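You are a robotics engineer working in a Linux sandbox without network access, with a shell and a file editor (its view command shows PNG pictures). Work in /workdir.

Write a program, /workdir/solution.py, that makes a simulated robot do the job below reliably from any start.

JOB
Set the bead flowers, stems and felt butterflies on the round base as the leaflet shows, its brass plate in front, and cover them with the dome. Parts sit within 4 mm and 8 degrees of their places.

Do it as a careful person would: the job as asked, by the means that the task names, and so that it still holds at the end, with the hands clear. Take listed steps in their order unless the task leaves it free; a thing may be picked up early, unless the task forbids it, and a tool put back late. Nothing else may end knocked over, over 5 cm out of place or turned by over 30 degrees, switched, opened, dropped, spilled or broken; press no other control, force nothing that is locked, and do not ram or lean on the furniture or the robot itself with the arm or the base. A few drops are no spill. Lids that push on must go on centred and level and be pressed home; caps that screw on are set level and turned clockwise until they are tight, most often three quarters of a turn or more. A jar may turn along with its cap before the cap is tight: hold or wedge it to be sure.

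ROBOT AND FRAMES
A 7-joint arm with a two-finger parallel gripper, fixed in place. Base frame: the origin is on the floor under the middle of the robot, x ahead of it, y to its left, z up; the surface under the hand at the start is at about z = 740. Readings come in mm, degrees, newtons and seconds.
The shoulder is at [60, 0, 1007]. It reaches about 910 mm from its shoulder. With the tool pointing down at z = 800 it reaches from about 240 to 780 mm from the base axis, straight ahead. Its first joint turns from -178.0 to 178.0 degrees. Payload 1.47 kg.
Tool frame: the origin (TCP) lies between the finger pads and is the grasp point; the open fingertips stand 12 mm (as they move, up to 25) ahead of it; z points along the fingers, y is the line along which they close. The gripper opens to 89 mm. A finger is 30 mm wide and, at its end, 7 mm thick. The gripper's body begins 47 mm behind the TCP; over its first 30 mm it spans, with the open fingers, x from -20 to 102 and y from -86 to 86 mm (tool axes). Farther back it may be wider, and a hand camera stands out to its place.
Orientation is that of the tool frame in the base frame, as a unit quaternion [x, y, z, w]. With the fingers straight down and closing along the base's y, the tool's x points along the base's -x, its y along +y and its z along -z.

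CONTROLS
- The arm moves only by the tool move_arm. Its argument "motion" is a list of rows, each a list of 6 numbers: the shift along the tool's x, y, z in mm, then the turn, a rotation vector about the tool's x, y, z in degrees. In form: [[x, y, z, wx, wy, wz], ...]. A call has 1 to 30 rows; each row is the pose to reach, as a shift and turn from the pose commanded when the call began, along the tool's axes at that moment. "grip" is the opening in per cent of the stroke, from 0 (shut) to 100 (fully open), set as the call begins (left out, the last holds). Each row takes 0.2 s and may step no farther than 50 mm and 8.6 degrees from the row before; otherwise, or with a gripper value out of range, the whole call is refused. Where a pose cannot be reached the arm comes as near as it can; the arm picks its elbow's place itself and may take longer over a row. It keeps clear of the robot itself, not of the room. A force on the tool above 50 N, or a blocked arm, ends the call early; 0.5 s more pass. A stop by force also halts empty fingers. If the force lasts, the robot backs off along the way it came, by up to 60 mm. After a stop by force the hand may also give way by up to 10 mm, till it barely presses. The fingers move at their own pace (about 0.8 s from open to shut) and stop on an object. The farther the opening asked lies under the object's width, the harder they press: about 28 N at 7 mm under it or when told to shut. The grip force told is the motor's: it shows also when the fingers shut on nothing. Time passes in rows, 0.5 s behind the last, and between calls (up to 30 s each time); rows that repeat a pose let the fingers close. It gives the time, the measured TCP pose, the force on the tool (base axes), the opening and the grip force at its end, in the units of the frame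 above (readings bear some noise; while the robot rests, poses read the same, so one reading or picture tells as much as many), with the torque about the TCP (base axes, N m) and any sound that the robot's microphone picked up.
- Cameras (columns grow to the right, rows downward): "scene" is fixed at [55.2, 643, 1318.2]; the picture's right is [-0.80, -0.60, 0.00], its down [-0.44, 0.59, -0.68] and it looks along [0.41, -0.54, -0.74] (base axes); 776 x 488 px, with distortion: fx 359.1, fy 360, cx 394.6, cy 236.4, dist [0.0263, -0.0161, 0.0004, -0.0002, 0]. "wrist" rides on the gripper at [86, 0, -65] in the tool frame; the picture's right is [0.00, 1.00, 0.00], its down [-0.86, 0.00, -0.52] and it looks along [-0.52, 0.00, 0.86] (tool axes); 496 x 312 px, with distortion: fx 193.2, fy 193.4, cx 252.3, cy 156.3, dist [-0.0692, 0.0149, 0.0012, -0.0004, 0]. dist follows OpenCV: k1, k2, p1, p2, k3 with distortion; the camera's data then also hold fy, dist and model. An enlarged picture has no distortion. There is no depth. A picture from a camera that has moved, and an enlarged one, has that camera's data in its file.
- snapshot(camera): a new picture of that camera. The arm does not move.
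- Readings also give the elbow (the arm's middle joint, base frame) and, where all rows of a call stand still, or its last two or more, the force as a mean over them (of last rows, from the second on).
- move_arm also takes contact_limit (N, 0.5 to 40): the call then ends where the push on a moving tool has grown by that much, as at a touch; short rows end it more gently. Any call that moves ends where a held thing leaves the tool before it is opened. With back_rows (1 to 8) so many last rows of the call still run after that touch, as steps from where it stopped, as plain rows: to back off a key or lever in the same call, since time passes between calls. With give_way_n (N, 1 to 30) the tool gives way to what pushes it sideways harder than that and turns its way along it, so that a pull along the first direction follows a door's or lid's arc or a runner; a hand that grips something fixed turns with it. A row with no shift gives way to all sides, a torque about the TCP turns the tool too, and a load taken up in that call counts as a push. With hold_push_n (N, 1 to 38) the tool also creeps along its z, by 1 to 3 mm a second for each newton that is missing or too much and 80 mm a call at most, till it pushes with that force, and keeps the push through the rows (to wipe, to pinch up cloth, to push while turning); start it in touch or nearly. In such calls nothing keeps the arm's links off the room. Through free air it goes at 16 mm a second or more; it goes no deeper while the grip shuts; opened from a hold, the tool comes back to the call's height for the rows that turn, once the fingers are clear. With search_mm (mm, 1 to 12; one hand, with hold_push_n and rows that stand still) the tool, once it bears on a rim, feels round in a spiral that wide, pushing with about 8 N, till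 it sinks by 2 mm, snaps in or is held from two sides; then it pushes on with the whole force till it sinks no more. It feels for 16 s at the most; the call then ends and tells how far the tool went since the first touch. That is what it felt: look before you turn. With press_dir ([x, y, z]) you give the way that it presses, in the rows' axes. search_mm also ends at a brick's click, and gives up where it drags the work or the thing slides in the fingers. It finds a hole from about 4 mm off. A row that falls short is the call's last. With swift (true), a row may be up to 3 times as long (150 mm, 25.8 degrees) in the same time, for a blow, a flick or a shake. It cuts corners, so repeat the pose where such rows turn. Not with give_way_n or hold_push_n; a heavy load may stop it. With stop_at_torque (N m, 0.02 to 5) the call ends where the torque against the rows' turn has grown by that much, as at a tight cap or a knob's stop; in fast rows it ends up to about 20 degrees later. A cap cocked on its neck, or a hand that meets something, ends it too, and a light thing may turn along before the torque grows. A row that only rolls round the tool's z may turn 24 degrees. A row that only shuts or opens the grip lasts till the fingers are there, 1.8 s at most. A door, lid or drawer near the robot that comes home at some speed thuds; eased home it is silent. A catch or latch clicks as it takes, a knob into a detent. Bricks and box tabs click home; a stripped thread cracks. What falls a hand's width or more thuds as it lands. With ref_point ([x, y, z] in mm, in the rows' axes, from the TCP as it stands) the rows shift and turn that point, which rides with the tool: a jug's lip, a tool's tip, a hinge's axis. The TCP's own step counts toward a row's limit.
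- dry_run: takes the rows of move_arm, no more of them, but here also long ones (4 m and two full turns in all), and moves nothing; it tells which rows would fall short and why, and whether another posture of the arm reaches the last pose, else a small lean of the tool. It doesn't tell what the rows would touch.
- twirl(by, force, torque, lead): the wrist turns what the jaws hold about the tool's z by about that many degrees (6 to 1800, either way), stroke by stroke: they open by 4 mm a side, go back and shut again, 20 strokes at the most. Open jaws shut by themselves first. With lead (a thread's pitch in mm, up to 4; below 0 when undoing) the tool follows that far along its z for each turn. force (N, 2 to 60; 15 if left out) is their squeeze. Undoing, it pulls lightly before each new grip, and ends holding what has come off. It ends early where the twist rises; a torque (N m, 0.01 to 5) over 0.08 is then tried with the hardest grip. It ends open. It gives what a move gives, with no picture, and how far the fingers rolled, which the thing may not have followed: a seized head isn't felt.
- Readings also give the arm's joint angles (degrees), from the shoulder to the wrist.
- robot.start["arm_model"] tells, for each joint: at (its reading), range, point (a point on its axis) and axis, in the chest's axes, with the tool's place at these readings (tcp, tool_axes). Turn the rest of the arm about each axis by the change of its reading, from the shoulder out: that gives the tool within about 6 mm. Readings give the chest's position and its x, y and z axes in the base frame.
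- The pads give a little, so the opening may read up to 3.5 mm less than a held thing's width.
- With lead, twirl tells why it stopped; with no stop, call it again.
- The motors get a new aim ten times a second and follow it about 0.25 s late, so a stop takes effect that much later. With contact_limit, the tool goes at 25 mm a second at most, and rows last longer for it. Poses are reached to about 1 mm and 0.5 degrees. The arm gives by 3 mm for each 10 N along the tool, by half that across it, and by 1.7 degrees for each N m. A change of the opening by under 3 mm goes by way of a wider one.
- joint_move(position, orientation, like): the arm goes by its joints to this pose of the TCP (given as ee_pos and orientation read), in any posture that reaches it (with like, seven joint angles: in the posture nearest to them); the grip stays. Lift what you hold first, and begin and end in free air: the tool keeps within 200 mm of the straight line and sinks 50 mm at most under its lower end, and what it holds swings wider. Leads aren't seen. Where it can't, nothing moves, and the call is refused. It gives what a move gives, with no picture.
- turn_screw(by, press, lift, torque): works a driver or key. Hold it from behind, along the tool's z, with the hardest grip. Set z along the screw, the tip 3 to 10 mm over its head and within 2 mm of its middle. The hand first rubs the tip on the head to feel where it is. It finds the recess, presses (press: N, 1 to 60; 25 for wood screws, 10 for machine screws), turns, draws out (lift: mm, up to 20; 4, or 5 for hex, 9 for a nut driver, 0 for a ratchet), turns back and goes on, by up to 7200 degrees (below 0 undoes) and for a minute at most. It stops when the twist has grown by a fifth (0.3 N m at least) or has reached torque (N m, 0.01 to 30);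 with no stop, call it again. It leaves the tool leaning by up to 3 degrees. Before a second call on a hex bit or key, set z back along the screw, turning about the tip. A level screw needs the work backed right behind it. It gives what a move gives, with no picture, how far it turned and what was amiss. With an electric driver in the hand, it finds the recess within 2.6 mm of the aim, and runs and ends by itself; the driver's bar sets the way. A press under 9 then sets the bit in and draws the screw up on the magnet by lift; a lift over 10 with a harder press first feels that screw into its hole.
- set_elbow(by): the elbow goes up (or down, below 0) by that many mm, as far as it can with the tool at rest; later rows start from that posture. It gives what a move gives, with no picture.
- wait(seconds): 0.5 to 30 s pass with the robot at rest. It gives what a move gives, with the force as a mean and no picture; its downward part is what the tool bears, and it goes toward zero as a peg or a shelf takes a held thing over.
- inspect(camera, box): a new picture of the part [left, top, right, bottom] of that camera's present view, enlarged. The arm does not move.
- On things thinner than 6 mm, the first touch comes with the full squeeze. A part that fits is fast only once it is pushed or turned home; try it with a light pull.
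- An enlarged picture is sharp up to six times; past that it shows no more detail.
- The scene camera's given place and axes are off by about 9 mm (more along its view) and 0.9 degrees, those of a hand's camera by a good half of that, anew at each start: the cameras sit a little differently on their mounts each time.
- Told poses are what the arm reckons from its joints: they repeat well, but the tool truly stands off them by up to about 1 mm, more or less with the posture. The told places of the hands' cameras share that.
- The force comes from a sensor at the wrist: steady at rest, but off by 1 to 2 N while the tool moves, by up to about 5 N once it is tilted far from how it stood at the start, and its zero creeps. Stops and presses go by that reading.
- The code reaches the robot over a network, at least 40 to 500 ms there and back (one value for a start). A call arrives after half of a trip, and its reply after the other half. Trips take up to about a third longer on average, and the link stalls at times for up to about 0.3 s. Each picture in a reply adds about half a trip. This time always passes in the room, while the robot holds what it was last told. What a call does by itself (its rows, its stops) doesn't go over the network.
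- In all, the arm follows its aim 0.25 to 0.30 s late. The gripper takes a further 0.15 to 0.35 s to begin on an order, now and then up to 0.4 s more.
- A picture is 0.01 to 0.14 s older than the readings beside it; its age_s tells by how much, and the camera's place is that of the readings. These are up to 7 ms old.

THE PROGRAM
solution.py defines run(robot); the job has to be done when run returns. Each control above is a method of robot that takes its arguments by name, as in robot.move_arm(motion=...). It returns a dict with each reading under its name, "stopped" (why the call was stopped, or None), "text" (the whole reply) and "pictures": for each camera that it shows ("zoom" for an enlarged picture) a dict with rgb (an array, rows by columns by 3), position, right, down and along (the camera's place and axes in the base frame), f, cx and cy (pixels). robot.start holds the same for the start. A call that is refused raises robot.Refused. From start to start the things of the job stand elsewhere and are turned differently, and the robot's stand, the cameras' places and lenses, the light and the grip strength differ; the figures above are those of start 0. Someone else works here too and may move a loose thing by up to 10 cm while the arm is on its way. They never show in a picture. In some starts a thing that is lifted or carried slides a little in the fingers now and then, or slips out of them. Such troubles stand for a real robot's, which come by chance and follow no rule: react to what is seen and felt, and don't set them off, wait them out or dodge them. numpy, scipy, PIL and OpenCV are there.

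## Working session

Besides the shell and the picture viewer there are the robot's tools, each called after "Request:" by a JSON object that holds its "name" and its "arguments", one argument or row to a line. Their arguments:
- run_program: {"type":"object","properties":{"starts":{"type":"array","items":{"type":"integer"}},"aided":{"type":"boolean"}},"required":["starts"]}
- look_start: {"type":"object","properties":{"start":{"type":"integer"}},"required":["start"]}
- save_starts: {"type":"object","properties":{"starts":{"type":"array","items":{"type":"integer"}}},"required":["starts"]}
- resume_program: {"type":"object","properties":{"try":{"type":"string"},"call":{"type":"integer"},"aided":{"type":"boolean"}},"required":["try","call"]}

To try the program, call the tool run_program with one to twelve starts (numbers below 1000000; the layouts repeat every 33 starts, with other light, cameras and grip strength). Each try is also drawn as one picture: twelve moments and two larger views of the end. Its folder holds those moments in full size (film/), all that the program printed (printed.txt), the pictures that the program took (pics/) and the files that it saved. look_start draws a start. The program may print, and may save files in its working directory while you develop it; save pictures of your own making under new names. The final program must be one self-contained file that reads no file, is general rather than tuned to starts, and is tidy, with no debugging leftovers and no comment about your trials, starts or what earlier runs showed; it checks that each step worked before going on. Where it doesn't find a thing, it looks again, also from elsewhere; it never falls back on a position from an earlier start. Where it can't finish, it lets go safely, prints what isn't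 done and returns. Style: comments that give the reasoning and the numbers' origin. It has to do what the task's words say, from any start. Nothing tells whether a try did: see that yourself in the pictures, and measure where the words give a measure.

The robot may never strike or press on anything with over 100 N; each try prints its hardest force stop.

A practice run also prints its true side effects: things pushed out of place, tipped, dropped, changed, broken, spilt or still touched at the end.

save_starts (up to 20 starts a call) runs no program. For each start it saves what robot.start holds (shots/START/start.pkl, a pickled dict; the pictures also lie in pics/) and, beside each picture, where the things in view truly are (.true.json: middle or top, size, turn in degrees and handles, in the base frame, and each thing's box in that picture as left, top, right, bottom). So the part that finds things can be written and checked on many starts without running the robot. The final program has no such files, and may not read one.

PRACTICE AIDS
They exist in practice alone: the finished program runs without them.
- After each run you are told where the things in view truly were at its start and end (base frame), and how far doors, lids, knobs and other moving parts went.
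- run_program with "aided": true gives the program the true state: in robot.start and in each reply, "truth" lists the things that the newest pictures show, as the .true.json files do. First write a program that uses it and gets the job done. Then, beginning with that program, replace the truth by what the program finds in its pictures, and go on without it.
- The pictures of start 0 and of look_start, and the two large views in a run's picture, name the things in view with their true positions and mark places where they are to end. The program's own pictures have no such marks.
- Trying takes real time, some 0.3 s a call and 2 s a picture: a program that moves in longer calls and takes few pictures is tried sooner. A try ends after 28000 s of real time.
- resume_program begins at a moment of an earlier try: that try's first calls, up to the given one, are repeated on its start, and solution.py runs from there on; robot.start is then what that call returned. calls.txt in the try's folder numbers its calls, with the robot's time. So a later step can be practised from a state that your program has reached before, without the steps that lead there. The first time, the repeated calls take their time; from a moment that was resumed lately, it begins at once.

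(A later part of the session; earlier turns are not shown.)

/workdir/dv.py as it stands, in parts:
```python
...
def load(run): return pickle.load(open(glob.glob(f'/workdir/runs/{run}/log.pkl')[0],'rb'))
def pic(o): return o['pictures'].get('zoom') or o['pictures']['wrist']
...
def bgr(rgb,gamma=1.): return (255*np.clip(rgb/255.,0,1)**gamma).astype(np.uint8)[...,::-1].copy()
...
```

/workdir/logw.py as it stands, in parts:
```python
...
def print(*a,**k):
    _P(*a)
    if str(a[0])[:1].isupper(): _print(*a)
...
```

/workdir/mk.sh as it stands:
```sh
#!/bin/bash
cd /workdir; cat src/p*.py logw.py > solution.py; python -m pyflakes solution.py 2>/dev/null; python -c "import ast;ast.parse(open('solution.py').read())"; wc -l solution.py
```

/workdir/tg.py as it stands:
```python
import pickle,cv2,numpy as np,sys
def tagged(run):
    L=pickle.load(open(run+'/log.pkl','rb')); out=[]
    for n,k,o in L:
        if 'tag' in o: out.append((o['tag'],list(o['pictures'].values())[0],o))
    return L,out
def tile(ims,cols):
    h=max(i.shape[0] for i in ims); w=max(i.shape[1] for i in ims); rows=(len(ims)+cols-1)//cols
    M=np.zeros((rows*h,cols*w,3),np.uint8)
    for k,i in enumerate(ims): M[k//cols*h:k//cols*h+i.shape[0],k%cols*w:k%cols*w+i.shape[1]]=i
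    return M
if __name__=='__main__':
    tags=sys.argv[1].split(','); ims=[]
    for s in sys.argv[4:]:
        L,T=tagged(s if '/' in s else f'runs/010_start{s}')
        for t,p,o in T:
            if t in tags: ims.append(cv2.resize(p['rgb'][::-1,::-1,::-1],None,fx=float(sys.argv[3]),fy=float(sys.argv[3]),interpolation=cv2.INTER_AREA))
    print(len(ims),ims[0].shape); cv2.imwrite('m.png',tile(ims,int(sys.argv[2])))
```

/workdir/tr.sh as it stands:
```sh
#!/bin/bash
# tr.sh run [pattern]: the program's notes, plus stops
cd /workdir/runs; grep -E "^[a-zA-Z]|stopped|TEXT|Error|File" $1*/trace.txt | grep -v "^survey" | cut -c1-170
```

```bash
cd /workdir && sed -n 380,740p src/p4b_job.py; cat logw.py
```

```text
            guesses.append((scores.max(), pose.shifted(slides[scores.argmax()])))
        pose = self.fit_held(part, max(guesses, key=first)[1], view)
        score = support(part.shape, pose, view)
        print('held', part, round(score, 2), 'moved', ((pose.p - expected.p) @ rz(tool_yaw(view.tool.R))).round(2), 'rot', (rotvec(pose.R @ expected.R.T) @ rz(tool_yaw(view.tool.R))).round(1))  # DEV
        if score < .8 * SEEN:
            raise Trouble(f'{part} is not seen in the fingers')
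        self.held = (view.tool.inverse() @ pose).shifted(self.skew)
        return norm(self.held.p - before.p)

    def take_hold(self, part, grip, views):
        """Brings the open fingers round the part, looks at it once more from there, and shuts them."""
        arm, self.hold, room = self.arm, grip.hold, self.room(part)

        def aim():
            tool = part.pose @ grip.tool
            return tool.shifted(max(.8 - room.hand_headroom(tool, self.hold.width), 0) * UP)

        tool = aim()
        part.failed.append(tool)
        print('grip', part, self.hold.width, 'yaw', round(tool_yaw(tool.R)), 'lean', round(tool_lean(tool.R)), 'own', round(grip.lean), (grip.tool.inverse().at(self.hold.point)).round(1))  # DEV
        rise = part.pose.at(part.body)[:, 2].max() - part.pose.at(self.hold.point)[2] + 18
        self.travel(tool.shifted(rise * UP), self.hold.width + MARGIN)
        if arm.go(tool, speed=25, contact_limit=4) and not arm.near(tool, 2.5):
            raise Trouble(f'the fingers met something beside {part}')
        beside, before = self.close_up(part, part.pose, 8), part.pose
        part.pose = part.fit(before, views + [beside], 2, 1, 3)
        print('beside', part, round(part.support(part.pose, beside), 2), (part.pose.at(part.spot) - before.at(part.spot)).round(2), round(part.pose.tilt, 1))  # DEV
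        if part.support(part.pose, beside) < .8 * SEEN:
            raise Trouble(f'{part} is not between the fingers')
        if not arm.near(aim(), .7):
            arm.go(aim(), speed=15, contact_limit=4)
        # One view tells distance by size alone. What it makes of a butterfly's known pose is its bias, to be taken off.
        sight = unit(part.pose.at(part.spot) - beside.eye.p)
        bias = (self.fit_held(part, part.pose, beside).at(part.spot) - part.pose.at(part.spot)) @ sight
        self.skew = -bias * sight @ beside.tool.R * (part.kind == 'butterfly')
        arm.grip(0)
        self.load, self.held = part, arm.pose.inverse() @ part.pose
        if not -5 < arm.opening - self.hold.width < 3:
            raise Trouble(f'the fingers shut to {arm.opening} mm on {part}, which is {self.hold.width} mm wide')

    def lift(self):
        """Slowly and straight up, out of the rack or off the peg."""
        self.arm.move(self.arm.pose.shifted(22 * UP), speed=25)

    def pick(self, part):
        """Takes the part so that it can be set; one that lies badly is first put down in a better way."""
        for _ in range(4):
            views, room = self.locate(part), self.room(part)
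            price, grip = self.best_grip(part, part.pose, room)
            print('plan', part, round(price, 2))  # DEV
            self.take_hold(part, grip if price < 14 else self.rescue_grip(part, room), views)
            self.lift()
            if price < 14:
                return
            self.put_down()
        raise Trouble(f'{part} cannot be taken so that it can be set')

    # ------------------------------------------------------------------------------ setting a part

    def bring(self, pose, **options):
        """Moves the held part to the pose; returns why it did not get there, or None."""
        stopped = self.arm.go(pose @ self.held.inverse(), **options)
        if self.arm.opening < self.hold.width - 5:
            raise Trouble(f'{self.load} has slipped')
        return stopped

    def let_go(self):
        """Opens and rises straight. A first small opening keeps a stem from tipping as the pads spring back."""
        arm, part, width = self.arm, self.load, self.arm.opening
        part.pose = arm.pose @ self.held
        self.load = self.held = None
        arm.grip(width + 3.5)
        arm.grip(width + 10)
        arm.move(arm.pose.shifted(25 * UP), speed=40)

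    def put_down(self):
        """Puts the held part on open felt."""
        pose = self.free_place()
        print('put down', self.load, pose.p.round(), round(pose.tilt))  # DEV
        self.travel(pose.shifted(25 * UP) @ self.held.inverse())
        self.bring(pose.shifted(-2 * UP), speed=10, contact_limit=2)
        self.let_go()

    def see_hole(self, name, view):
        """Shifts the base's pose so that the hole lies where the view shows it."""
        expected = self.base.at(HOLES[name])
        points, score = hole_map(view, expected, 9)
        score *= np.linalg.norm(points - expected, axis=-1) < 3.5
        if score.max() < .15:
            raise Trouble('the hole is not seen where it should be')
        shift = hole_centre(view, points[np.unravel_index(score.argmax(), score.shape)]) - expected
        print('hole', name, round(float(score.max()), 2), shift.round(2))  # DEV
        self.move_base(self.base.shifted(shift))

    def measure_stem(self, stem, views):
        """A stem has play in its hole, so its lean is fitted, about the middle of the part in the hole."""
        place = self.place_of(stem)
        pose = stem.pose if norm(stem.pose.p - place.p) < 2 else place
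        stem.pose = fit(stem.shape_at(pose), pose, views, (.5, .5, .3, 3, 3, 0), 4, Pose(place.p + 8 * UP, UPRIGHT))
        print('stem', stem, round(stem.support(stem.pose, views[-1]), 2), (stem.pose.at(stem.spot) - place.at(stem.spot)).round(2))  # DEV
        if stem.support(stem.pose, views[-1]) < .6 * SEEN:
            stem.done = False
            raise Trouble(f'{stem} is not seen in its hole')

    def enter(self, mouth):
        """Lowers the held part 5 mm past the pose mouth, and tells how far past it came.

        It goes at 5 mm/s, since a stop takes effect 0.3 s late. A pin may push the base into line, which
        takes 3 N; a butterfly would turn in the fingers under more than that.
        """
        self.bring(mouth.shifted(3 * UP), speed=40)
        rows = [mouth.shifted(-down * UP) @ self.held.inverse() for down in np.arange(-2, 5.1)]
        self.arm.send(rows, contact_limit=6 if self.load.has_pin else 3)
        return mouth.p[2] - (self.arm.pose @ self.held).p[2]

    def seat(self, place):
        """Lowers the held part to just over its seat, or as far as the hand has room, and lets it go."""
        short = .8 - self.room().hand_headroom(place @ self.held.inverse(), self.arm.opening)
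        self.bring(place.shifted(max(short, .5) * UP), speed=10, contact_limit=6)
        print('seat', self.load, ((self.arm.pose @ self.held).p - place.p).round(2), self.arm.force)  # DEV
        self.let_go()

    def hover(self, part, height):
        """Brings the held part height mm over its place, looks at it and at the base, and tells the spin chosen."""
        for _ in range(4):
            price, spin = self.best_place(part, self.held, self.room())
            if price == np.inf:
                self.put_down()
                raise Trouble(f'the hand has no room to set {part} as it is held')
            self.travel(drawn_in(self.place_of(part, spin).shifted(height * UP) @ self.held.inverse()))
            moved = self.measure_held()
            if not self.track_base():
                self.refind_base()
            elif moved < 4:
                return spin
        raise Trouble(f'{part} or the base does not keep still')

    def insert(self, part):
        """Sets a flower or stem in its hole, or a butterfly on its stem."""
        arm, stem = self.arm, part.stem
        spin, views = self.hover(part, 70), []
        if stem:
            views = [self.close_up(stem, stem.pose, 10)]
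            self.measure_stem(stem, views)

        def mouth():
            """The part's pose as it is about to go in."""
            place = self.place_of(part, spin)
            return Pose(stem.pose.at(STEM_LENGTHS[stem.name] * UP) if stem else place.p + HOLE_DEPTH * UP, place.R)

        # A pin finds its hole from 0.7 mm off. After two misses, the aim goes round in steps of about twice that.
        for attempt, offset in enumerate([(0, 0), (0, 0), (1.2, 0), (-1.2, 0), (0, 1.2), (0, -1.2), (2.4, 0), (-2.4, 0)]):
            # High enough that the pin's foot and the hole's ring stand apart in the picture.
            for height in (12, 9, 15) if stem else (22, 28, 18):
                self.travel(mouth().shifted(height * UP) @ self.held.inverse())
                points = np.r_[(arm.pose @ self.held).at(part.points), mouth().at(ring(8, -22 if stem else 0))]
                view = arm.zoom((points.min(0) + points.max(0)) / 2, .42 * np.ptp(points[:, 2]) + 16)
                if self.measure_held(view) < 1.5:
                    break
            if stem:
                self.measure_stem(stem, views + [view])
            else:
                self.see_hole(part.name, view)
            offset = rz(tool_yaw(arm.pose.R)) @ vec(offset, 0)
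            depth = self.enter(mouth().shifted(offset))
            print('enter', part, attempt, round(depth, 2), arm.force)  # DEV
            if depth > 3.5:
                return self.seat(self.place_of(part, spin).shifted(offset))
            # Rim met rim. The picture cannot tell a shift along the line of sight, but the height of the touch does.
            sight = unit(mouth().p - view.eye.p)
            shift = np.clip((depth - .6) / sight[2], -2.5, 2.5) * sight @ arm.pose.R * (attempt == 0)
            self.skew, self.held = self.skew + shift, self.held.shifted(shift)
            arm.move(arm.pose.shifted(6 * UP))
        self.put_down()
        raise Trouble(f'{part} does not go in')

    def cover(self, dome):
        """Lowers the dome over the butterflies, which leave it 19 mm all round, onto the base's ledge."""
        place = self.place_of(dome, self.hover(dome, 135))
        self.bring(place.shifted(125 * UP))
        if self.bring(place.shifted(13 * UP), speed=25, contact_limit=3):
            raise Trouble('the dome met something on its way down')
        self.bring(place.shifted(-3 * UP), speed=6, contact_limit=3)
        print('dome down', ((self.arm.pose @ self.held).p - place.p).round(1), self.arm.force)  # DEV
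        self.let_go()

    # ------------------------------------------------------------------------------ checking and mending

    def misplacement(self, part, pose):
        """How far the pose is off the part's place, as a share of the job's 4 mm and 8 degrees."""
        place = self.place_of(part, pose.yaw - self.base.yaw)
        return max(norm(pose.at(part.spot) - place.at(part.spot)) / 4, norm(rotvec(pose.R @ place.R.T)) / 8)

    def confirm(self, part):
        """Looks at a part that has been let go, and moves it upright while it leans in its seat."""
        for attempt in range(4):
            views = self.examine(part)
            if not views:
                raise Trouble(f'{part} is not seen in its place')
            if not self.track_base():
                self.refind_base()
            place, off = self.place_of(part, part.pose.yaw - self.base.yaw), self.misplacement(part, part.pose)
            print('check', part, round(off, 2), (part.pose.at(part.spot) - place.at(part.spot)).round(1), rotvec(part.pose.R @ place.R.T).round(1))  # DEV
            # A stem's lean is made good together with its butterfly's, but spoils the aim if it is great.
            if off < .6 + .1 * attempt or part.kind == 'dome' and off < .9:
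                break
            seated = abs(part.pose.p[2] - place.p[2]) < 3 and norm(part.pose.p - place.p) < 9 and part.pose.tilt < 15
            grip = self.best_grip(part, part.pose, self.room(part))[1]
            if not (seated and grip) or part.kind == 'dome':
                raise Trouble(f'{part} is not in its seat')
            if attempt == 3:
                print(f'Leaning in its seat: {part}, by {4 * off:.1f} mm')
                break
            # A butterfly takes its stem along.
            part.failed.clear()
            self.take_hold(part, grip, views)
            self.bring(place.shifted(1.5 * UP), speed=5)
            self.seat(place)
        part.done = True

    def review(self):
        """Before the dome goes on: looks again at the flowers and butterflies, and closely at any that seems off."""
        views = []
        for turn in (-35, 35):
            yaw = self.board.yaw + 270 + turn
            self.travel(drawn_in(Pose(self.base.p + 150 * UP + 40 * heading(yaw), tool_axes(yaw))), OPEN)
            views.append(self.arm.zoom(self.base.p + 30 * UP, 85))
        if not self.track_base():
            self.refind_base()
        for part in self.parts:
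            if part.done and part.kind in ('flower', 'butterfly'):
                pose = part.fit(part.pose, views, 2, 2, 5)
                print('review', part, [round(part.support(pose, view), 2) for view in views], round(self.misplacement(part, pose), 2))  # DEV
                if max(part.support(pose, view) for view in views) < SEEN or self.misplacement(part, pose) > .75:
                    part.done = False
                    self.confirm(part)

    def turn_base(self):
        """Turns the base's plate to the board's front.

        The base is too wide to grip. The open fingers' edges push two flowers' heads in opposite ways instead,
        like a pin spanner, while the hand circles the base's middle.
        """
        arm, flowers = self.arm, [part for part in self.parts if part.kind == 'flower' and part.done]
        for _ in range(10):
            turn = wrap(self.board.yaw - self.base.yaw)
            if abs(turn) < 4:
                return
            way, stroke, room, options = np.sign(turn), np.clip(turn, -45, 45), self.room(), []
            for pair in permutations(flowers, 2):
                one, other = (self.place_of(flower).raised_to(self.base.p[2]).p for flower in pair)
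                # A head lies half a finger's width and its own radius beside the middle of a finger's 7 mm edge.
                middle, half, beside = (one + other) / 2, norm(one - other) / 2, 15 + 15.2
                opening = 2 * (np.sqrt(half ** 2 - beside ** 2) - 3.5)
                yaw = bearing(one - other) - 90 - way * np.degrees(np.arcsin(beside / half))
                touch = Pose(middle + (fingertip(opening) + 2.5) * UP, tool_axes(yaw))
                rows = [touch.turned(rz(angle), self.base.p) for angle in np.linspace(0, stroke, int(abs(stroke) / 2) + 2)]
                rows = [rows[0].turned(rz(-6 * way), middle), *rows, rows[-1].turned(rz(-6 * way), rows[-1].p)]
                others = Room(self.board, self.base, [part for part in self.parts if part not in flowers])
                price = max(others.price(row, opening, 30) + 9 * (abs(posture(row)[1]) > 168) for row in rows)
                options.append((price + self.rolling(rows[0]), rows, opening))
            price, rows, opening = min(options, key=first, default=(np.inf, None, None))
            if price == np.inf:
                raise Trouble('the hand has no room to turn the base')
            self.travel(rows[0].shifted(20 * UP), opening)
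            if arm.go(rows[0], speed=20, contact_limit=4):
                raise Trouble('the fingers met something between the flowers')
            arm.send(rows[1:-1], contact_limit=15)
            print('turned', round(stroke), arm.force)  # DEV
            arm.move(arm.pose.turned(rz(-6 * way), arm.pose.p))
            arm.move(arm.pose.shifted(25 * UP), speed=40)
            self.move_base(self.base.turned(rz(stroke), self.base.p))
            self.travel(drawn_in(Pose(self.base.p + 110 * UP + 50 * heading(tool_yaw(arm.pose.R)), arm.pose.R)))
            if not self.track_base(4):
                self.refind_base()
        raise Trouble('the base does not turn')

    # ------------------------------------------------------------------------------ the whole

    def set_part(self, part):
        if self.load not in (None, part):
            self.put_down()
        if not self.load:
            self.pick(part)
        if part.kind == 'dome':
            self.cover(part)
        else:
            self.insert(part)
        part.failed.clear()
        self.confirm(part)

    def recover(self):
        """Gets clear after a step that failed. What still hangs in the fingers is put down."""
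        arm = self.arm
        if self.load:
            arm.grip(0)
            if arm.opening < 2.5:
                self.load.failed.clear()
                self.load = self.held = None
        if not self.load and arm.opening > 2.5:
            arm.grip(min(arm.opening + 6, OPEN))
        arm.go(drawn_in(arm.pose.shifted((130 if self.load is self.parts[-1] else 40) * UP)), speed=40)
        if self.load:
            self.put_down()

    def attempt(self, step, *arguments):
        """Runs a step and tells whether it worked; if not, it says why and gets clear."""
        try:
            step(*arguments)
            return True
        except Trouble as trouble:
            print('Trouble:', trouble)
        for _ in range(3):
            try:
                self.recover()
                break
            except Trouble as trouble:
                print('Trouble in getting clear:', trouble)
        return False

    def prepare(self):
        self.find_base()
        self.calibrate()
        self.find_board()
        self.survey()

    def set_parts(self, parts):
        """Sets the parts in their order; a butterfly waits for its stem."""
        while waiting := [part for part in parts if not part.done and part.tries < TRIES
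                          and (not part.stem or part.stem.done)]:
            waiting[0].tries += 1
            self.attempt(self.set_part, waiting[0])

    def work(self):
        """Returns what is not done."""
        if not (self.board or any(self.attempt(self.prepare) for _ in range(3))):
            return ['the whole display']
        self.set_parts(self.parts[:3])
        any(self.attempt(self.turn_base) for _ in range(3))
        for _ in range(3):
            self.set_parts(self.parts[:-1])
            if self.attempt(self.review):
                break
        self.set_parts(self.parts)
        self.attempt(self.travel, self.overhead(self.base.p, self.board.yaw + 270, -8), OPEN)
        turned_off = ["the base's plate in front"] * (abs(wrap(self.board.yaw - self.base.yaw)) > 8)
        return [str(part) for part in self.parts if not part.done] + turned_off


def run(robot):
    left = Job(robot).work()
    print('Not done: ' + ', '.join(left) if left else 'Done: all parts are set and covered.')


import pickle as _pk, time as _tm, os as _os, traceback as _tb
import builtins as _b
_print=_b.print
_F=open('trace.txt','w')
def _P(*a,**k):
    _print(*a,file=_F); _F.flush()
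def print(*a,**k):
    _P(*a)
    if str(a[0])[:1].isupper(): _print(*a)
_NAMES=dict(red='red bead flower',yellow='yellow bead flower',pink='pink bead flower',short='short brass stem',medium='medium brass stem',long='long brass stem',orange='orange felt butterfly',blue='blue felt butterfly',purple='purple felt butterfly',dome='clear display dome',base='round walnut base')
class _Log:
    """development only: records every reply"""
    def __init__(s,r):
        s._r=r; s.start=r.start; s.Refused=r.Refused; s.L=[('start',{},r.start)]; s.fits=[]
    def __getattr__(s,n):
        f=getattr(s._r,n)
        def g(**k):
            o=f(**k); s.L.append((n,k,o)); i=len(s.L)-1
            for p in o.get('pictures',{}).values(): p['call']=i
            if n=='move_arm': o=dict(o); s.L[-1]=(n,k,dict(o,pictures={}))
            if n not in('snapshot','inspect','dry_run'):
                _P(f"  [{i}] {n[:4]} {len(k.get('motion',[]))} t={o['time']} p={o['ee_pos']} F={o['contact_force']} w={o['gripper_width']} j={[round(x) for x in o['joint angles']]}",*[f'{a}={b if not isinstance(b,float) else round(b,1)}' for a,b in k.items() if a not in('motion','position','orientation','like')],o['stopped'] or '')
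                if o['stopped'] and 'contact_limit' not in k: _P('     TEXT',o['text'][:400].replace('\n',' | '))
            else: _P(f'  [{i}] pic')
            return o
        return g
    def save(s):
        _pk.dump(s.L,open('log.pkl','wb')); _pk.dump(s.fits,open('fits.pkl','wb')); _pk.dump(_STATES,open('states.pkl','wb'))
_vi=View.__init__
def _vinit(self,picture,*a,**k):
    _vi(self,picture,*a,**k); self.call=picture.get('call',0); self.args=(a,k)
View.__init__=_vinit
_fit=fit
def fit(shape,pose,views,*a,**k):
    out=_fit(shape,pose,views,*a,**k)
    import sys
    who=sys._getframe(1).f_code.co_name
    if who in('fit','settle'): who+='_'+sys._getframe(2).f_code.co_name.strip('<>')
    _R.fits.append((who,[tuple(p) for p in shape],tuple(pose),tuple(out),[(v.call,v.args) for v in views]))
    return out
_STATES={}
def _state(j):
    T=lambda p: None if p is None else tuple(p)
    return dict(base=T(j.base),board=T(j.board),me=j.arm.mount_error,gains=j.arm.gains,lens={k:v for k,v in j.arm.lens.items()},parts=[(T(p.pose),p.done) for p in j.parts],load=j.load and j.parts.index(j.load),held=T(j.held),skew=j.skew,pose=T(j.arm.pose),hold=getattr(j,'hold',None) and tuple(j.hold))
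def _hook(name):
    f=getattr(Job,name)
    def g(self,*a,**k):
        n=len(_R.L)-1+_OFF; _STATES[n]=_state(self); _P(f'== {name} {a[0] if a else ""} after call {n}')
        return f(self,*a,**k)
    setattr(Job,name,g)
for _n in ('set_part','recover','turn_base','review'):
    if hasattr(Job,_n): _hook(_n)
_OFF=0
_ji=Job.__init__
def _jinit(self,robot):
    global _OFF
    S=None
    if robot.start['time']>0:
        run_,n=open('/workdir/resume.txt').read().split(); _OFF=int(n)
        import glob as _g
        S=_pk.load(open(_g.glob(f'/workdir/runs/{run_}*')[0]+'/states.pkl','rb'))[_OFF]
        robot.start=dict(robot.L[0][2]); 
        if 'ee_pos' not in robot.start: robot.start=dict(robot._r.wait(seconds=.5)); _OFF+=1
        robot.start['pictures']={'wrist':S['lens']}
    _ji(self,robot)
    if S:
        P=lambda t: None if t is None else Pose(*t)
        self.base,self.board,self.held,self.skew=P(S['base']),P(S['board']),P(S['held']),S['skew']
        self.arm.mount_error,self.arm.gains,self.arm.pose=S['me'],S['gains'],P(S['pose'])
        for p,(q,d) in zip(self.parts,S['parts']): p.pose,p.done=P(q),d
        self.load=None if S['load'] is None else self.parts[S['load']]
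        if S.get('hold'): self.hold=Hold(*S['hold'])
Job.__init__=_jinit
_run=run
def run(robot):
    global _R
    _R=r=_Log(robot)
    try: _run(r)
    except Exception: _P(_tb.format_exc()); raise
    finally: r.save()
```

```bash
cd /workdir && ./mk.sh
```

```text
1775 solution.py
```

Request:
{"name": "run_program", "arguments": {
  "starts": [3,1],
  "aided": true
}}

```text
start 3: the program ran to its end; ended at 772 s after 371 calls; force stops 0; side effects: none; picture: runs/014_start3/film.png
truly, at the start (base frame, mm): round walnut base middle [449.0, 343.0, 765.0], turned -45.0 degrees; red bead flower middle [499.0, 88.0, 765.0], turned -45.0 degrees; yellow bead flower middle [544.0, 43.0, 765.0], turned -45.0 degrees; pink bead flower middle [442.0, 142.0, 765.0], turned 179.0 degrees; short brass stem middle [201.0, 385.0, 776.0], turned -45.0 degrees; orange felt butterfly middle [283.0, 587.0, 781.0], turned -45.0 degrees; medium brass stem middle [163.0, 424.0, 788.0], turned -45.0 degrees; blue felt butterfly middle [251.0, 470.0, 781.0], turned -45.0 degrees; long brass stem middle [240.0, 347.0, 800.0], turned -45.0 degrees; purple felt butterfly middle [364.0, 506.0, 781.0], turned -45.0 degrees; clear display dome middle [622.0, 177.0, 831.0], turned -45.0 degrees; grey bead board middle [414.0, 308.0, 757.0], turned -45.0 degrees
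truly, at the end (base frame, mm): round walnut base middle [449.0, 343.0, 765.0], turned -45.0 degrees; red bead flower middle [412.0, 306.0, 780.0], turned -13.0 degrees; yellow bead flower middle [438.0, 403.0, 780.0], turned -5.0 degrees; pink bead flower middle [509.0, 332.0, 780.0], turned -152.0 degrees; short brass stem middle [462.0, 305.0, 790.0], turned -53.0 degrees; orange felt butterfly middle [462.0, 305.0, 822.0], turned -45.0 degrees; medium brass stem middle [410.0, 356.0, 802.0], turned -79.0 degrees; blue felt butterfly middle [411.0, 356.0, 846.0], turned -45.0 degrees; long brass stem middle [465.0, 359.0, 815.0], turned -59.0 degrees; purple felt butterfly middle [465.0, 359.0, 871.0], turned -45.0 degrees; clear display dome middle [449.0, 343.0, 853.0], turned -45.0 degrees; grey bead board middle [414.0, 308.0, 757.0], turned -45.0 degrees; dome display leaflet middle [661.0, 465.0, 873.0], turned -43.0 degrees
Done: all parts are set and covered.

start 1: the program ran to its end; ended at 736 s after 379 calls; force stops 0; side effects: none; picture: runs/014_start1/film.png
truly, at the start (base frame, mm): round walnut base middle [449.0, 414.0, 765.0], turned -45.0 degrees; red bead flower middle [498.0, 159.0, 765.0], turned -45.0 degrees; yellow bead flower middle [544.0, 113.0, 765.0], turned -45.0 degrees; pink bead flower middle [453.0, 205.0, 765.0], turned -45.0 degrees; short brass stem middle [201.0, 456.0, 776.0], turned -45.0 degrees; orange felt butterfly middle [283.0, 658.0, 781.0], turned -45.0 degrees; medium brass stem middle [163.0, 495.0, 788.0], turned -45.0 degrees; blue felt butterfly middle [251.0, 541.0, 781.0], turned -45.0 degrees; long brass stem middle [240.0, 417.0, 800.0], turned -45.0 degrees; purple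 felt butterfly middle [364.0, 576.0, 781.0], turned -45.0 degrees; clear display dome middle [631.0, 230.0, 831.0], turned 38.0 degrees
truly, at the end (base frame, mm): round walnut base middle [449.0, 414.0, 765.0], turned -45.0 degrees; red bead flower middle [412.0, 377.0, 780.0], turned -15.0 degrees; yellow bead flower middle [438.0, 473.0, 780.0], turned -1.0 degrees; pink bead flower middle [509.0, 403.0, 780.0], turned -30.0 degrees; short brass stem middle [462.0, 375.0, 790.0], turned -72.0 degrees; orange felt butterfly middle [462.0, 375.0, 822.0], turned -45.0 degrees; medium brass stem middle [411.0, 427.0, 802.0], turned -75.0 degrees; blue felt butterfly middle [411.0, 427.0, 846.0], turned -45.0 degrees; long brass stem middle [465.0, 429.0, 815.0], turned -69.0 degrees; purple felt butterfly middle [465.0, 429.0, 871.0], turned -45.0 degrees; clear display dome middle [449.0, 415.0, 853.0], turned 68.0 degrees; grey bead board middle [414.0, 378.0, 757.0], turned -45.0 degrees; dome display leaflet middle [637.0, 558.0, 873.0], turned -46.0 degrees
Done: all parts are set and covered.
```

```bash
cd /workdir && ./tr.sh 014_start3
```

```text
cal [-1.8  -1.92 -4.25 -0.14  0.15 -0.05] [448.4  343.27 781.29] -45.03 0.047
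elsewhere the red flower 0.91 [499.4  88.3 751.3] 2
examine the red flower [0.92 0.92] [499.9  88.  751.4] 4.2 -2.0
plan the red flower 2.58
grip the red flower 30.8 yaw 60 lean 0 own -1 [ 0.  -0.  19.9]
beside the red flower 0.95 [-0.18 -0.05 -0.34] 4.2
held the red flower 0.85 moved [-0.17  1.02  0.43] rot [2.  0.8 0. ]
base 0.8 [ 0.1 -0.5 -0. ] 0.0
held the red flower 0.87 moved [ 0.15  0.15 -0.22] rot [ 0.6 -0.2  0. ]
hole red 2.12 [0.25 0.22 0.  ]
enter the red flower 0 5.0 [-0.1  0.2  0.1]
seat the red flower [0.  0.  0.5] [-0.2 -0.4  0.2]
examine the red flower [0.93 0.93] [412.5 305.  766. ] 3.2 33.0
base 0.73 [ 0.1  0.1 -0. ] -0.2
check the red flower 0.41 [0.1 0.2 0.6] [-2.  -2.6  0. ]
examine the yellow flower [0.94 0.99] [545.2  42.8 751. ] 2.0 5.1
plan the yellow flower 1.95
grip the yellow flower 30.8 yaw 75 lean 0 own -1 [ 0.  -0.  19.9]
beside the yellow flower 0.98 [-0.1   0.23 -0.17] 1.9
held the yellow flower 0.86 moved [-0.16  0.11 -0.37] rot [ 0.5  0.4 -0. ]
base 0.85 [-0.4 -0.1 -0. ] 0.2
held the yellow flower 0.87 moved [-0.19 -0.03  0.03] rot [ 0.3  0.6 -0. ]
hole yellow 1.62 [ 0.21 -0.02  0.  ]
enter the yellow flower 0 5.0 [-0.1  0.1  0.3]
seat the yellow flower [0.  0.  0.5] [-0.2  0.   0.2]
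examine the yellow flower [0.97 0.96] [439.2 402.5 766.4] 4.1 45.2
base 0.82 [ 0.1  0.3 -0. ] 0.1
check the yellow flower 0.53 [-0.5 -0.3  1. ] [-1.1 -4.1  0. ]
examine the pink flower [0.94 0.85] [442.6 141.6 751.3] 4.5 2.5
plan the pink flower 2.08
grip the pink flower 30.8 yaw -210 lean 0 own 4 [ 0.  -0.  19.9]
beside the pink flower 0.93 [ 0.02  0.17 -0.72] 4.4
held the pink flower 0.89 moved [1.52 0.07 0.45] rot [-0.3 -3.8  0. ]
base 0.78 [-0. -0.  0.] 0.0
held the pink flower 0.88 moved [ 0.11  0.02 -0.09] rot [-0.7 -0.5 -0. ]
hole pink 1.74 [-0.04 -0.24  0.  ]
  [108] move 8 t=244.2 p=[509.5, 333.7, 821.8] F=[0.0, -0.2, 0.6] w=30.8 j=[26, 28, 12, 105, -8, 49, 45] contact_limit=6 stopped in row 8: the force on the tool changed b
enter the pink flower 0 1.59 [ 0.  -0.2  0.6]
held the pink flower 0.89 moved [-0.18 -0.06 -0.01] rot [-0.7  0.5  0. ]
hole pink 1.8 [ 0.01 -0.11  0.  ]
enter the pink flower 1 5.0 [0.2 0.1 0. ]
seat the pink flower [0.   0.   1.17] [ 0.7 -1.   0.2]
examine the pink flower [0.92 0.91] [509.9 331.6 766.6] 5.5 32.2
base 0.57 [ 0.1  0.2 -0. ] -0.3
check the pink flower 0.71 [-1.   0.7  1.2] [-3.1 -4.7 -0. ]
grip the pink flower 30.8 yaw -195 lean -6 own -1 [-0.  -0.  19.9]
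beside the pink flower 0.92 [-0.01  0.13 -0.45] 5.2
seat the pink flower [-0.   -0.    0.54] [ 0.7 -0.3  0.8]
examine the pink flower [0.94 0.9 ] [510.1 331.5 766.4] 1.3 31.3
base 0.82 [-0.2  0.2  0. ] 0.1
check the pink flower 0.6 [-0.3 -0.1  1.2] [-2.3 -4.3 -0. ]
examine the short stem [0.7  0.68] [200.6 385.3 751.4] 0.8 -0.7
plan the short stem 1.94
grip the short stem 13.4 yaw -180 lean 0 own -1 [ 0. -0. 20.]
beside the short stem 0.83 [-0.04  0.04 -0.36] 0.6
held the short stem 0.87 moved [-0.41  0.18 -0.62] rot [ 0.2  0.8 -0. ]
base 0.87 [0.2 0.1 0. ] 0.1
held the short stem 0.83 moved [0.01 0.01 0.06] rot [ 0.  0. -0.]
hole short 1.91 [-0.13 -0.35  0.  ]
enter the short stem 0 5.0 [-0.1 -0.2  0.4]
seat the short stem [0.  0.  0.5] [ 0.  -0.4  0.1]
examine the short stem [0.64 0.7 ] [461.1 304.3 765.4] 0.0 -15.6
base 0.88 [0.1 0.2 0. ] -0.1
check the short stem 0.17 [ 0.1 -0.   0.1] [-1.2  0.5  0. ]
examine the medium stem [0.81 0.62] [162.  424.7 750.9] 0.2 0.8
plan the medium stem 1.63
grip the medium stem 13.4 yaw -15 lean 0 own 0 [ 0. -0. 20.]
beside the medium stem 0.62 [ 0.01 -0.14 -0.04] 0.0
held the medium stem 0.82 moved [ 0.12  0.45 -0.05] rot [ 0.4 -0.2  0. ]
base 0.95 [ 0.3 -0.1  0. ] -0.0
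held the medium stem 0.82 moved [ 0.08 -0.03  0.01] rot [-0.  -0.1  0. ]
hole medium 2.64 [-0.49  0.29  0.  ]
enter the medium stem 0 5.0 [ 0.  -0.2  0.1]
seat the medium stem [0.  0.  0.5] [ 0.1  0.4 -0.1]
examine the medium stem [0.88 0.9 ] [410.3 356.5 764.9] 0.0 -29.1
base 0.82 [ 0.6 -0.6  0. ] -0.1
check the medium stem 0.25 [-0.6  0.7 -0.3] [ 0.2 -0.  -0. ]
examine the long stem [0.89 0.9 ] [240.  346.9 751.9] 0.2 0.4
plan the long stem 1.63
grip the long stem 13.4 yaw -30 lean 0 own 0 [-0.  0. 20.]
beside the long stem 0.91 [ 0.   -0.01 -0.12] 0.1
held the long stem 0.93 moved [-0.5  -0.63  0.08] rot [-0.6  0.4  0. ]
base 0.9 [-0.1  0.1  0. ] 0.1
held the long stem 0.95 moved [ 0.36 -0.04 -0.21] rot [ 0.  -0.3  0. ]
hole long 2.46 [-0.93  0.8   0.  ]
enter the long stem 0 5.0 [ 0.   0.3 -0.2]
seat the long stem [0.  0.  0.5] [-0.7  0.3  1.3]
examine the long stem [0.93 0.89] [464.8 358.6 765.9] 3.7 -16.2
base 0.84 [ 1.  -0.8 -0. ] -0.2
check the long stem 1.48 [-5.2  2.9  0.4] [-1.9 -3.7  0. ]
grip the long stem 13.4 yaw -120 lean 0 own 0 [ 0.  0. 20.]
beside the long stem 0.84 [-0.02  0.02  0.06] 2.2
seat the long stem [ 0.   -0.    0.69] [ 0.4 -0.1  0.5]
examine the long stem [0.89 0.96] [464.7 359.  765.2] 0.0 -15.9
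base 0.7 [-0.3  0.  -0. ] 0.2
check the long stem 0.19 [0.5 0.4 0.5] [0.1 0.  0. ]
examine the orange butterfly [0.88 0.87] [282.3 587.4 763.7] 0.4 -45.0
plan the orange butterfly 4.01
grip the orange butterfly 61.5 yaw 45 lean 22 own 22 [-7.  0. 13.]
beside the orange butterfly 0.83 [0.01 0.08 0.31] 0.7
held the orange butterfly 0.82 moved [ 0.38  0.35 -0.35] rot [ 0.3 -0.4  0.4]
base 0.96 [0.5 0.4 0. ] 0.0
stem the short stem 0.68 [-0.73 -0.2   0.08]
held the orange butterfly 0.82 moved [-0.02  0.1  -0.01] rot [0.1 0.2 0.1]
stem the short stem 0.86 [-0.58 -0.27  0.09]
enter the orange butterfly 0 5.0 [ 0.2  0.  -0.4]
seat the orange butterfly [0.  0.  0.5] [ 0.1 -0.1 -0.2]
examine the orange butterfly [0.85 0.87] [461.6 306.2 805.6] 0.0 -45.0
base 0.89 [-0.1 -0.5 -0. ] -0.0
check the orange butterfly 0.35 [-0.   1.4 -0.2] [ 0.3  0.4 -0. ]
examine the blue butterfly [0.89 0.87] [250.6 470.9 763.9] 0.6 -45.0
plan the blue butterfly 3.56
grip the blue butterfly 61.5 yaw 45 lean 22 own 22 [-7.  0. 13.]
beside the blue butterfly 0.84 [0.04 0.01 0.15] 0.7
held the blue butterfly 0.83 moved [ 0.51  0.16 -0.38] rot [-0.  -0.6  0.1]
base 0.93 [ 0.   0.5 -0. ] -0.1
stem the medium stem 0.79 [-0.68  0.34 -0.32]
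held the blue butterfly 0.84 moved [-0.12 -0.04  0.04] rot [-0.   0.3  0.2]
stem the medium stem 0.85 [-0.59  0.27 -0.28]
enter the blue butterfly 0 5.0 [ 0.4  0.2 -0.1]
seat the blue butterfly [0.  0.  0.5] [ 0.4  0.3 -0.4]
examine the blue butterfly [0.88 0.9 ] [412.1 357.3 828.9] 0.0 -45.2
base 0.58 [-0.1 -0.5 -0. ] 0.0
check the blue butterfly 0.71 [ 1.9  2.  -0.8] [-0.4  1.4 -0.1]
grip the blue butterfly 61.5 yaw 45 lean 22 own 23 [-7.  0. 13.]
beside the blue butterfly 0.83 [-0.    0.02  0.1 ] 0.0
seat the blue butterfly [0.01 0.01 0.6 ] [ 0.5 -0.5 -0.2]
examine the blue butterfly [0.89 0.9 ] [410.6 356.4 828.2] 0.0 -44.9
base 0.55 [-0.1  0.  -0. ] -0.1
check the blue butterfly 0.37 [-0.3  0.6 -1.3] [ 0.3 -0.3  0.3]
examine the purple butterfly [0.89 0.87] [363.5 506.3 764.4] 0.6 -45.0
plan the purple butterfly 3.63
grip the purple butterfly 61.5 yaw 45 lean 22 own 22 [-7.  0. 13.]
beside the purple butterfly 0.8 [ 0.16 -0.12 -0.33] 0.7
held the purple butterfly 0.78 moved [ 0.65  0.48 -1.24] rot [ 0.5 -0.9  0.3]
base 0.93 [-0.1  0.1  0. ] 0.4
stem the long stem 0.94 [-0.07  0.27  0.46]
held the purple butterfly 0.81 moved [-0.08  0.07  0.09] rot [0.2 0.2 0.3]
stem the long stem 0.98 [0.04 0.25 0.52]
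enter the purple butterfly 0 5.0 [0.1 0.1 0.2]
seat the purple butterfly [0.  0.  0.5] [-0.3  0.4 -0.3]
examine the purple butterfly [0.87 0.89] [464.8 359.  853.9] 0.0 -44.8
base 0.82 [ 0.1 -0.2  0. ] -0.3
check the purple butterfly 0.17 [0.2 0.6 0.1] [ 0.4 -0.1  0.3]
base 0.82 [0.1 0.6 0. ] -0.1
review the red flower [0.68, 0.5] 0.42
review the yellow flower [0.28, 0.85] 0.53
review the pink flower [0.81, 0.27] 0.62
review the orange butterfly [0.66, 0.63] 0.39
review the blue butterfly [0.7, 0.76] 0.44
review the purple butterfly [0.81, 0.84] 0.09
examine the dome [0.95 0.93] [622.  177.3 750.3] 0.0 -0.0
plan the dome 1.62
grip the dome 28 yaw -75 lean 0 own 0 [-0.  -0.  16.8]
beside the dome 0.83 [0.03 0.03 0.05] 0.0
held the dome 0.59 moved [-0.22  0.14 -0.24] rot [ 0. -0. -0.]
base 0.73 [-0.4 -0.1  0. ] -0.3
  [362] move 16 t=752.6 p=[448.6, 343.1, 940.2] F=[0.1, 0.1, -2.1] w=27.2 j=[-13, 20, 61, 108, -20, 64, -49] contact_limit=3 stopped in row 16: the force on the tool chan
dome down [ 0. -0. -3.] [ 0.1  0.1 -2.1]
examine the dome [0.64 0.7 ] [448.5 342.9 772.4] 0.0 -0.0
base 0.72 [ 0.1  0.  -0. ] 0.4
check the dome 0.23 [-0.3 -0.3 -0.9] [-0.  0. -0.]
Done: all parts are set and covered.
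```

View /workdir/runs/014_start3/film.png

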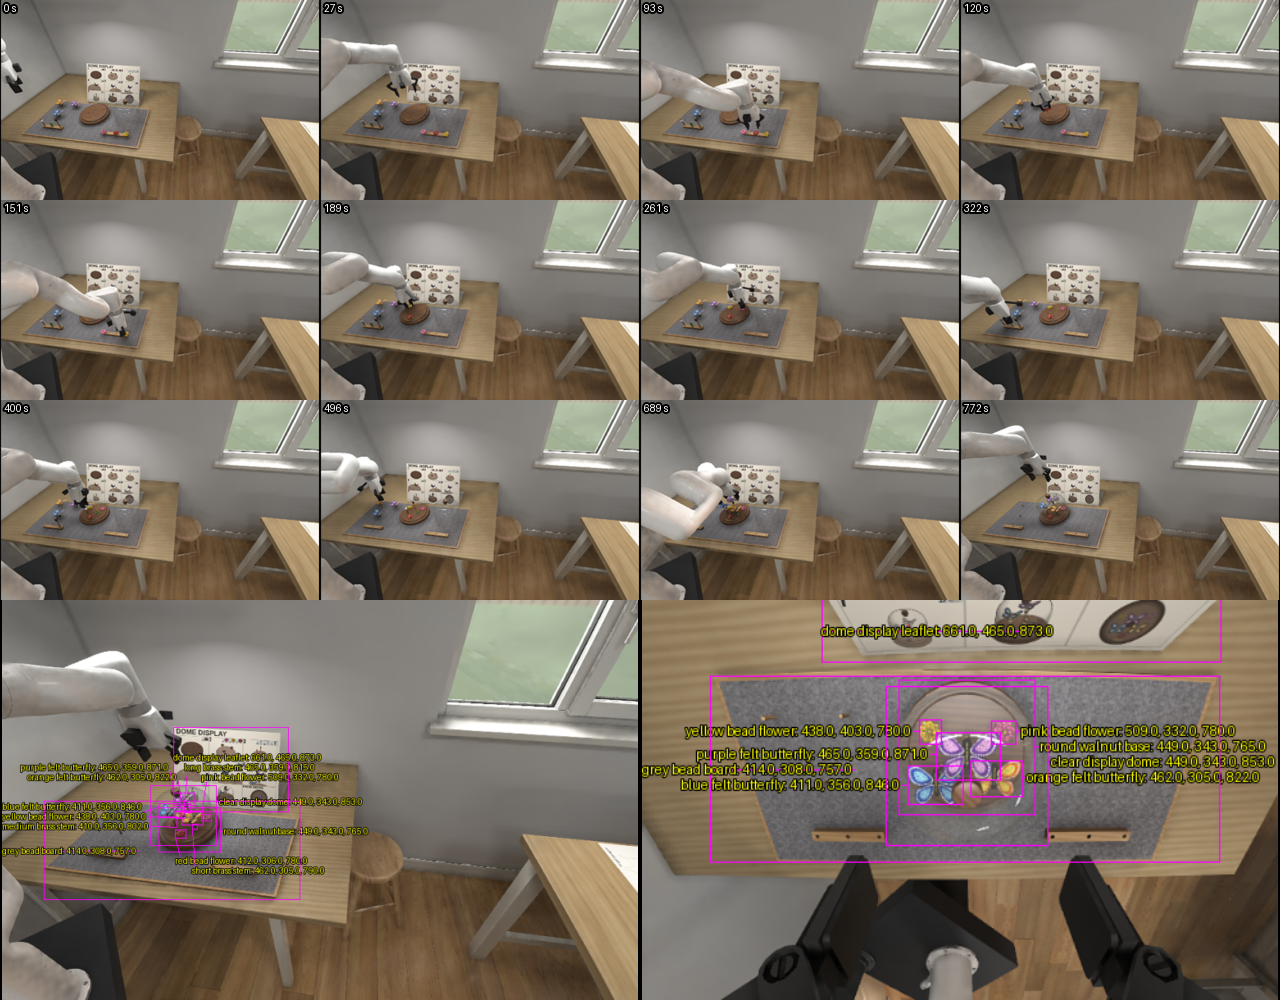

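```bash
cd /workdir && grep -E "^survey|^elsewhere|^Trouble|^unseen|^candidate|^refind|^check|^enter .* [1-9] |stopped|^review" runs/014_start1/trace.txt | cut -c1-150; grep -E "^survey" runs/014_start3/trace.txt; cat th.py; python - <<'E'
import pickle
L=pickle.load(open('/workdir/runs/014_start1/log.pkl','rb'))
for n,k,o in L[::-1]:
    if o.get('truth'):
        print(o['truth'][:3]); break
E
du -sh runs; df -h . | tail -1
```

```text
survey the pink flower 0.98 [451.9 206.2 750.3] 2
survey the yellow flower 0.94 [542.8 114.4 750.3] 3
survey the red flower 0.9 [498.5 159.8 750.3] 2
survey the long stem 0.89 [239.7 418.2 750.3] 1
survey the dome 0.78 [630.3 232.  750.3] 0
survey the blue butterfly 0.78 [251.9 541.6 764.3] 0
survey the purple butterfly 0.76 [365.  576.9 764.3] 1
survey the orange butterfly 0.74 [283.8 658.6 764.3] 1
survey the medium stem 0.73 [160.5 495.6 750.3] 1
survey the short stem 0.7 [200.9 456.6 750.3] 2
check the red flower 0.68 [0.8 0.1 1.1] [ 1.7  5.2 -0. ]
check the red flower 0.41 [0.4 0.6 1.4] [0.8 3.1 0. ]
check the yellow flower 0.42 [-0.5 -1.   1.3] [ 2.3 -2.3 -0. ]
check the pink flower 0.62 [ 0.5 -0.3  1.3] [4.9 1.  0. ]
check the pink flower 0.53 [-0.2 -0.4  0.8] [ 4.2 -0.3  0. ]
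check the short stem 0.22 [-0.3 -0.8  0.1] [-0.7  0.3  0. ]
check the medium stem 0.17 [-0.3 -0.2  0.6] [ 0.1  0.2 -0. ]
check the long stem 0.71 [ 2.1 -0.4  1.8] [0.8 1.3 0. ]
check the long stem 1.18 [-1.7 -4.2  1.3] [ 3.  -1.7 -0. ]
check the long stem 0.24 [0.  0.5 0.8] [-0.2 -0.1 -0. ]
check the orange butterfly 0.14 [ 0.3  0.4 -0.3] [-0.   0.4  0. ]
check the blue butterfly 0.3 [-0.3  1.2 -0. ] [ 0.4  0.2 -0.4]
check the purple butterfly 0.33 [0.4 1.1 0.6] [0.2 0.3 0.6]
review the red flower [0.7, 0.53] 0.39
review the yellow flower [0.1, 0.85] 0.43
review the pink flower [0.77, 0.38] 0.54
review the orange butterfly [0.69, 0.67] 0.28
review the blue butterfly [0.7, 0.77] 0.21
review the purple butterfly [0.75, 0.75] 0.13
  [370] move 16 t=717.7 p=[450.6, 414.4, 939.4] F=[0.1, 0.1, -2.2] w=28.0 j=[40, 20, 9, 95, -4, 65, 34] contact_limit=3 stopped in row 15: the force o
check the dome 0.27 [-0.5  0.6 -0.8] [-0.  0.  0.]
survey the pink flower 0.98 [441.5 142.8 751.3] 0
survey the yellow flower 0.94 [543.3  43.3 751.3] 1
survey the red flower 0.93 [497.6  76.  783.3] 178
survey the long stem 0.89 [239.7 347.5 751.3] 1
survey the dome 0.83 [621.3 178.4 751.3] 0
survey the purple butterfly 0.82 [364.5 505.9 765.3] 0
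survey the blue butterfly 0.8 [251.7 470.8 765.3] 0
survey the medium stem 0.77 [160.7 424.9 751.3] 1
survey the orange butterfly 0.75 [283.7 587.6 765.3] 1
survey the short stem 0.68 [200.7 386.  751.3] 2
"""th.py run name first last: history of the true state"""
from dv import *
L=load(sys.argv[1]+'*'); last=None
for c in range(int(sys.argv[3]),min(int(sys.argv[4]),len(L))):
    o=L[c][2]
    s=[(t['name'][:4],t['centre'],t['yaw'],t.get('tilt'),t['foot_top_z']) for t in o.get('truth',[]) or [] if any(n in t['name'] for n in sys.argv[2].split(','))]
    if s and s!=last: print(c,L[c][0][:4],o.get('ee_pos'),o.get('gripper_width'),*s); last=s
[{'name': 'round walnut base', 'centre': [449.0, 414.0, 765.0], 'size': [200.0, 200.0, 30.0], 'yaw': -45.0, 'tilt': 0, 'foot_top_z': [750.0, 780.0]}, {'name': 'red bead flower', 'centre': [412.0, 377.0, 780.0], 'size': [31.0, 31.0, 31.0], 'yaw': -15.0, 'tilt': 0, 'foot_top_z': [764.0, 795.0]}, {'name': 'yellow bead flower', 'centre': [438.0, 473.0, 780.0], 'size': [31.0, 31.0, 31.0], 'yaw': -1.0, 'tilt': 0, 'foot_top_z': [764.0, 795.0]}]
797M	runs
/dev/vda        252G  2.2G   79G   3% /
```

```bash
cd /workdir && python - <<'E'
import pickle,glob,collections
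for r in sorted(glob.glob('runs/01[134]_*')):
    try: L=pickle.load(open(r+'/log.pkl','rb'))
    except Exception as e: print(r,e); continue
    T=collections.defaultdict(collections.Counter)
    for n,k,o in L:
        for t in o.get('truth') or []:
            T[t['name']][t.get('tilt')]+=1
    print(r,{k[:12]:dict(v) for k,v in T.items() if set(v)!={0}})
E
cat dv.py; cat runs/014_start1/printed.txt | head
```

```text
runs/011_start0 {'red bead flo': {0: 79, 3: 1, 2: 4, 1: 3}, 'yellow bead ': {0: 81, 1: 6}, 'pink bead fl': {0: 82, 1: 4, 55: 1}}
runs/013_start3 {'red bead flo': {0: 413, 1: 9}, 'yellow bead ': {0: 414, 1: 8}, 'pink bead fl': {0: 416, 1: 2, 3: 4}, 'short brass ': {0: 412, 2: 1, 1: 9}, 'orange felt ': {0: 403, 1: 19}, 'medium brass': {0: 156, 5: 3, 1: 5, 2: 5, 3: 3, 4: 7, 6: 5, 7: 2, 9: 2, 11: 5, 13: 2, 15: 2, 17: 2, 20: 1, 86: 222}, 'long brass s': {0: 368, 4: 4, 1: 19, 2: 31}, 'purple felt ': {0: 383, 1: 10, 2: 29}, 'clear displa': {0: 420, 1: 2}}
runs/013_start5 {'red bead flo': {0: 371, 1: 10}, 'yellow bead ': {0: 371, 1: 10}, 'pink bead fl': {0: 368, 1: 13}, 'short brass ': {0: 368, 1: 8, 2: 5}, 'orange felt ': {0: 366, 1: 15}, 'medium brass': {0: 308, 1: 20, 3: 50, 4: 3}, 'blue felt bu': {0: 358, 3: 1, 2: 5, 1: 17}, 'long brass s': {0: 343, 14: 1, 15: 1, 11: 1, 3: 4, 2: 31}, 'purple felt ': {0: 338, 1: 5, 2: 38}}
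runs/014_start1 {'red bead flo': {0: 366, 1: 9, 4: 3, 5: 2}, 'yellow bead ': {0: 371, 1: 9}, 'pink bead fl': {0: 370, 1: 3, 2: 5, 5: 2}, 'short brass ': {0: 372, 1: 8}, 'orange felt ': {0: 368, 1: 12}, 'medium brass': {0: 378, 2: 1, 1: 1}, 'blue felt bu': {0: 367, 1: 13}, 'long brass s': {0: 354, 2: 11, 1: 3, 4: 11, 3: 1}, 'purple felt ': {0: 368, 1: 12}}
runs/014_start3 {'red bead flo': {0: 361, 1: 8, 3: 3}, 'yellow bead ': {0: 360, 1: 12}, 'pink bead fl': {0: 356, 1: 8, 4: 3, 2: 3, 5: 2}, 'short brass ': {0: 365, 1: 7}, 'orange felt ': {0: 360, 1: 12}, 'medium brass': {0: 357, 2: 13, 1: 2}, 'blue felt bu': {0: 348, 1: 11, 2: 13}, 'long brass s': {0: 354, 1: 6, 4: 11, 3: 1}, 'purple felt ': {0: 360, 1: 12}}
"""dev helpers: load the source parts into one namespace"""
import pickle,glob,sys,time
exec(''.join(open(f).read() for f in sorted(glob.glob('/workdir/src/p*.py'))))
from tg import tile
NAMES=dict(red='red bead flower',yellow='yellow bead flower',pink='pink bead flower',short='short brass stem',medium='medium brass stem',long='long brass stem',orange='orange felt butterfly',blue='blue felt butterfly',purple='purple felt butterfly',dome='clear display dome',base='round walnut base',board='grey bead board')
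def load(run): return pickle.load(open(glob.glob(f'/workdir/runs/{run}/log.pkl')[0],'rb'))
def pic(o): return o['pictures'].get('zoom') or o['pictures']['wrist']
def truth(L,upto=None):
    T={}
    for n,k,o in L[:upto]:
        for t in o.get('truth') or []: T[t['name']]=t
    return {k:T[v] for k,v in NAMES.items() if v in T}
def bgr(rgb,gamma=1.): return (255*np.clip(rgb/255.,0,1)**gamma).astype(np.uint8)[...,::-1].copy()
LEN=dict(short=51.5,medium=75.5,long=99.5); BEAD=dict(short='green',medium='white',long='black')
SH={**{k:flower_shape(k) for k in('red','yellow','pink')},**{k:stem_shape(LEN[k],BEAD[k]) for k in LEN},**{k:butterfly_shape(k) for k in('blue','purple','orange')},'dome':KNOB,'base':RIM+PLATE,'board':FELT}
def tpose(t,k): return Pose(vec(t['centre'][:2],{'base':780,'board':750}.get(k,t['foot_top_z'][0])),rz(t['yaw']))
def draw(view,items,scale=1,crop=None,text=''):
    im=cv2.resize(bgr(view.rgb*110/max(np.median(view.rgb),20),.8),None,fx=scale,fy=scale,interpolation=cv2.INTER_CUBIC); A=[]
    for shape,pose,*col in items:
        for l in outlines(shape,pose,view):
            for p in l.pixels: q=(p+.5)*scale-.5; A.append(q); cv2.circle(im,(int(q[0]*8),int(q[1]*8)),6,col[0] if col else (0,255,0),-1,cv2.LINE_AA,3)
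    if crop and A:
        c=(np.min(A,0)+np.max(A,0))/2; im=cv2.getRectSubPix(im,crop,tuple(np.round(c)))
    im=im[::-1,::-1].copy(); cv2.putText(im,text,(2,12),0,.4,(0,255,255)); return im
Done: all parts are set and covered.
```

```bash
cd /workdir && ls pics | head -30; ls runs; python - <<'E'
from dv import *
L=load('014_start3')
fits=pickle.load(open('runs/014_start3/fits.pkl','rb'))
calls=[(f[0],[c for c,_ in f[4]]) for f in fits if f[0]=='fit_examine']
print(calls[:8])
ims=[]
for _,cs in calls[:6]:
    c=cs[0]; ims.append(bgr(pic(L[c][2])['rgb'].astype(float)))
cv2.imwrite('m.png',np.vstack([np.hstack(ims[:3]),np.hstack(ims[3:6])]))
E
```

```text
002_start1
004_start4
005_start0
006_start0
007_start0
007_start5
007_start8
008_start5
009_start5
010_start10
010_start11
010_start15
010_start2
010_start20
010_start3
011_start0
012_start5
013_start3
013_start5
014_start1
014_start3
[('fit_examine', [31, 34]), ('fit_examine', [55, 57]), ('fit_examine', [62, 66]), ('fit_examine', [86, 88]), ('fit_examine', [92, 94]), ('fit_examine', [119, 121]), ('fit_examine', [133, 135]), ('fit_examine', [140, 142])]
```

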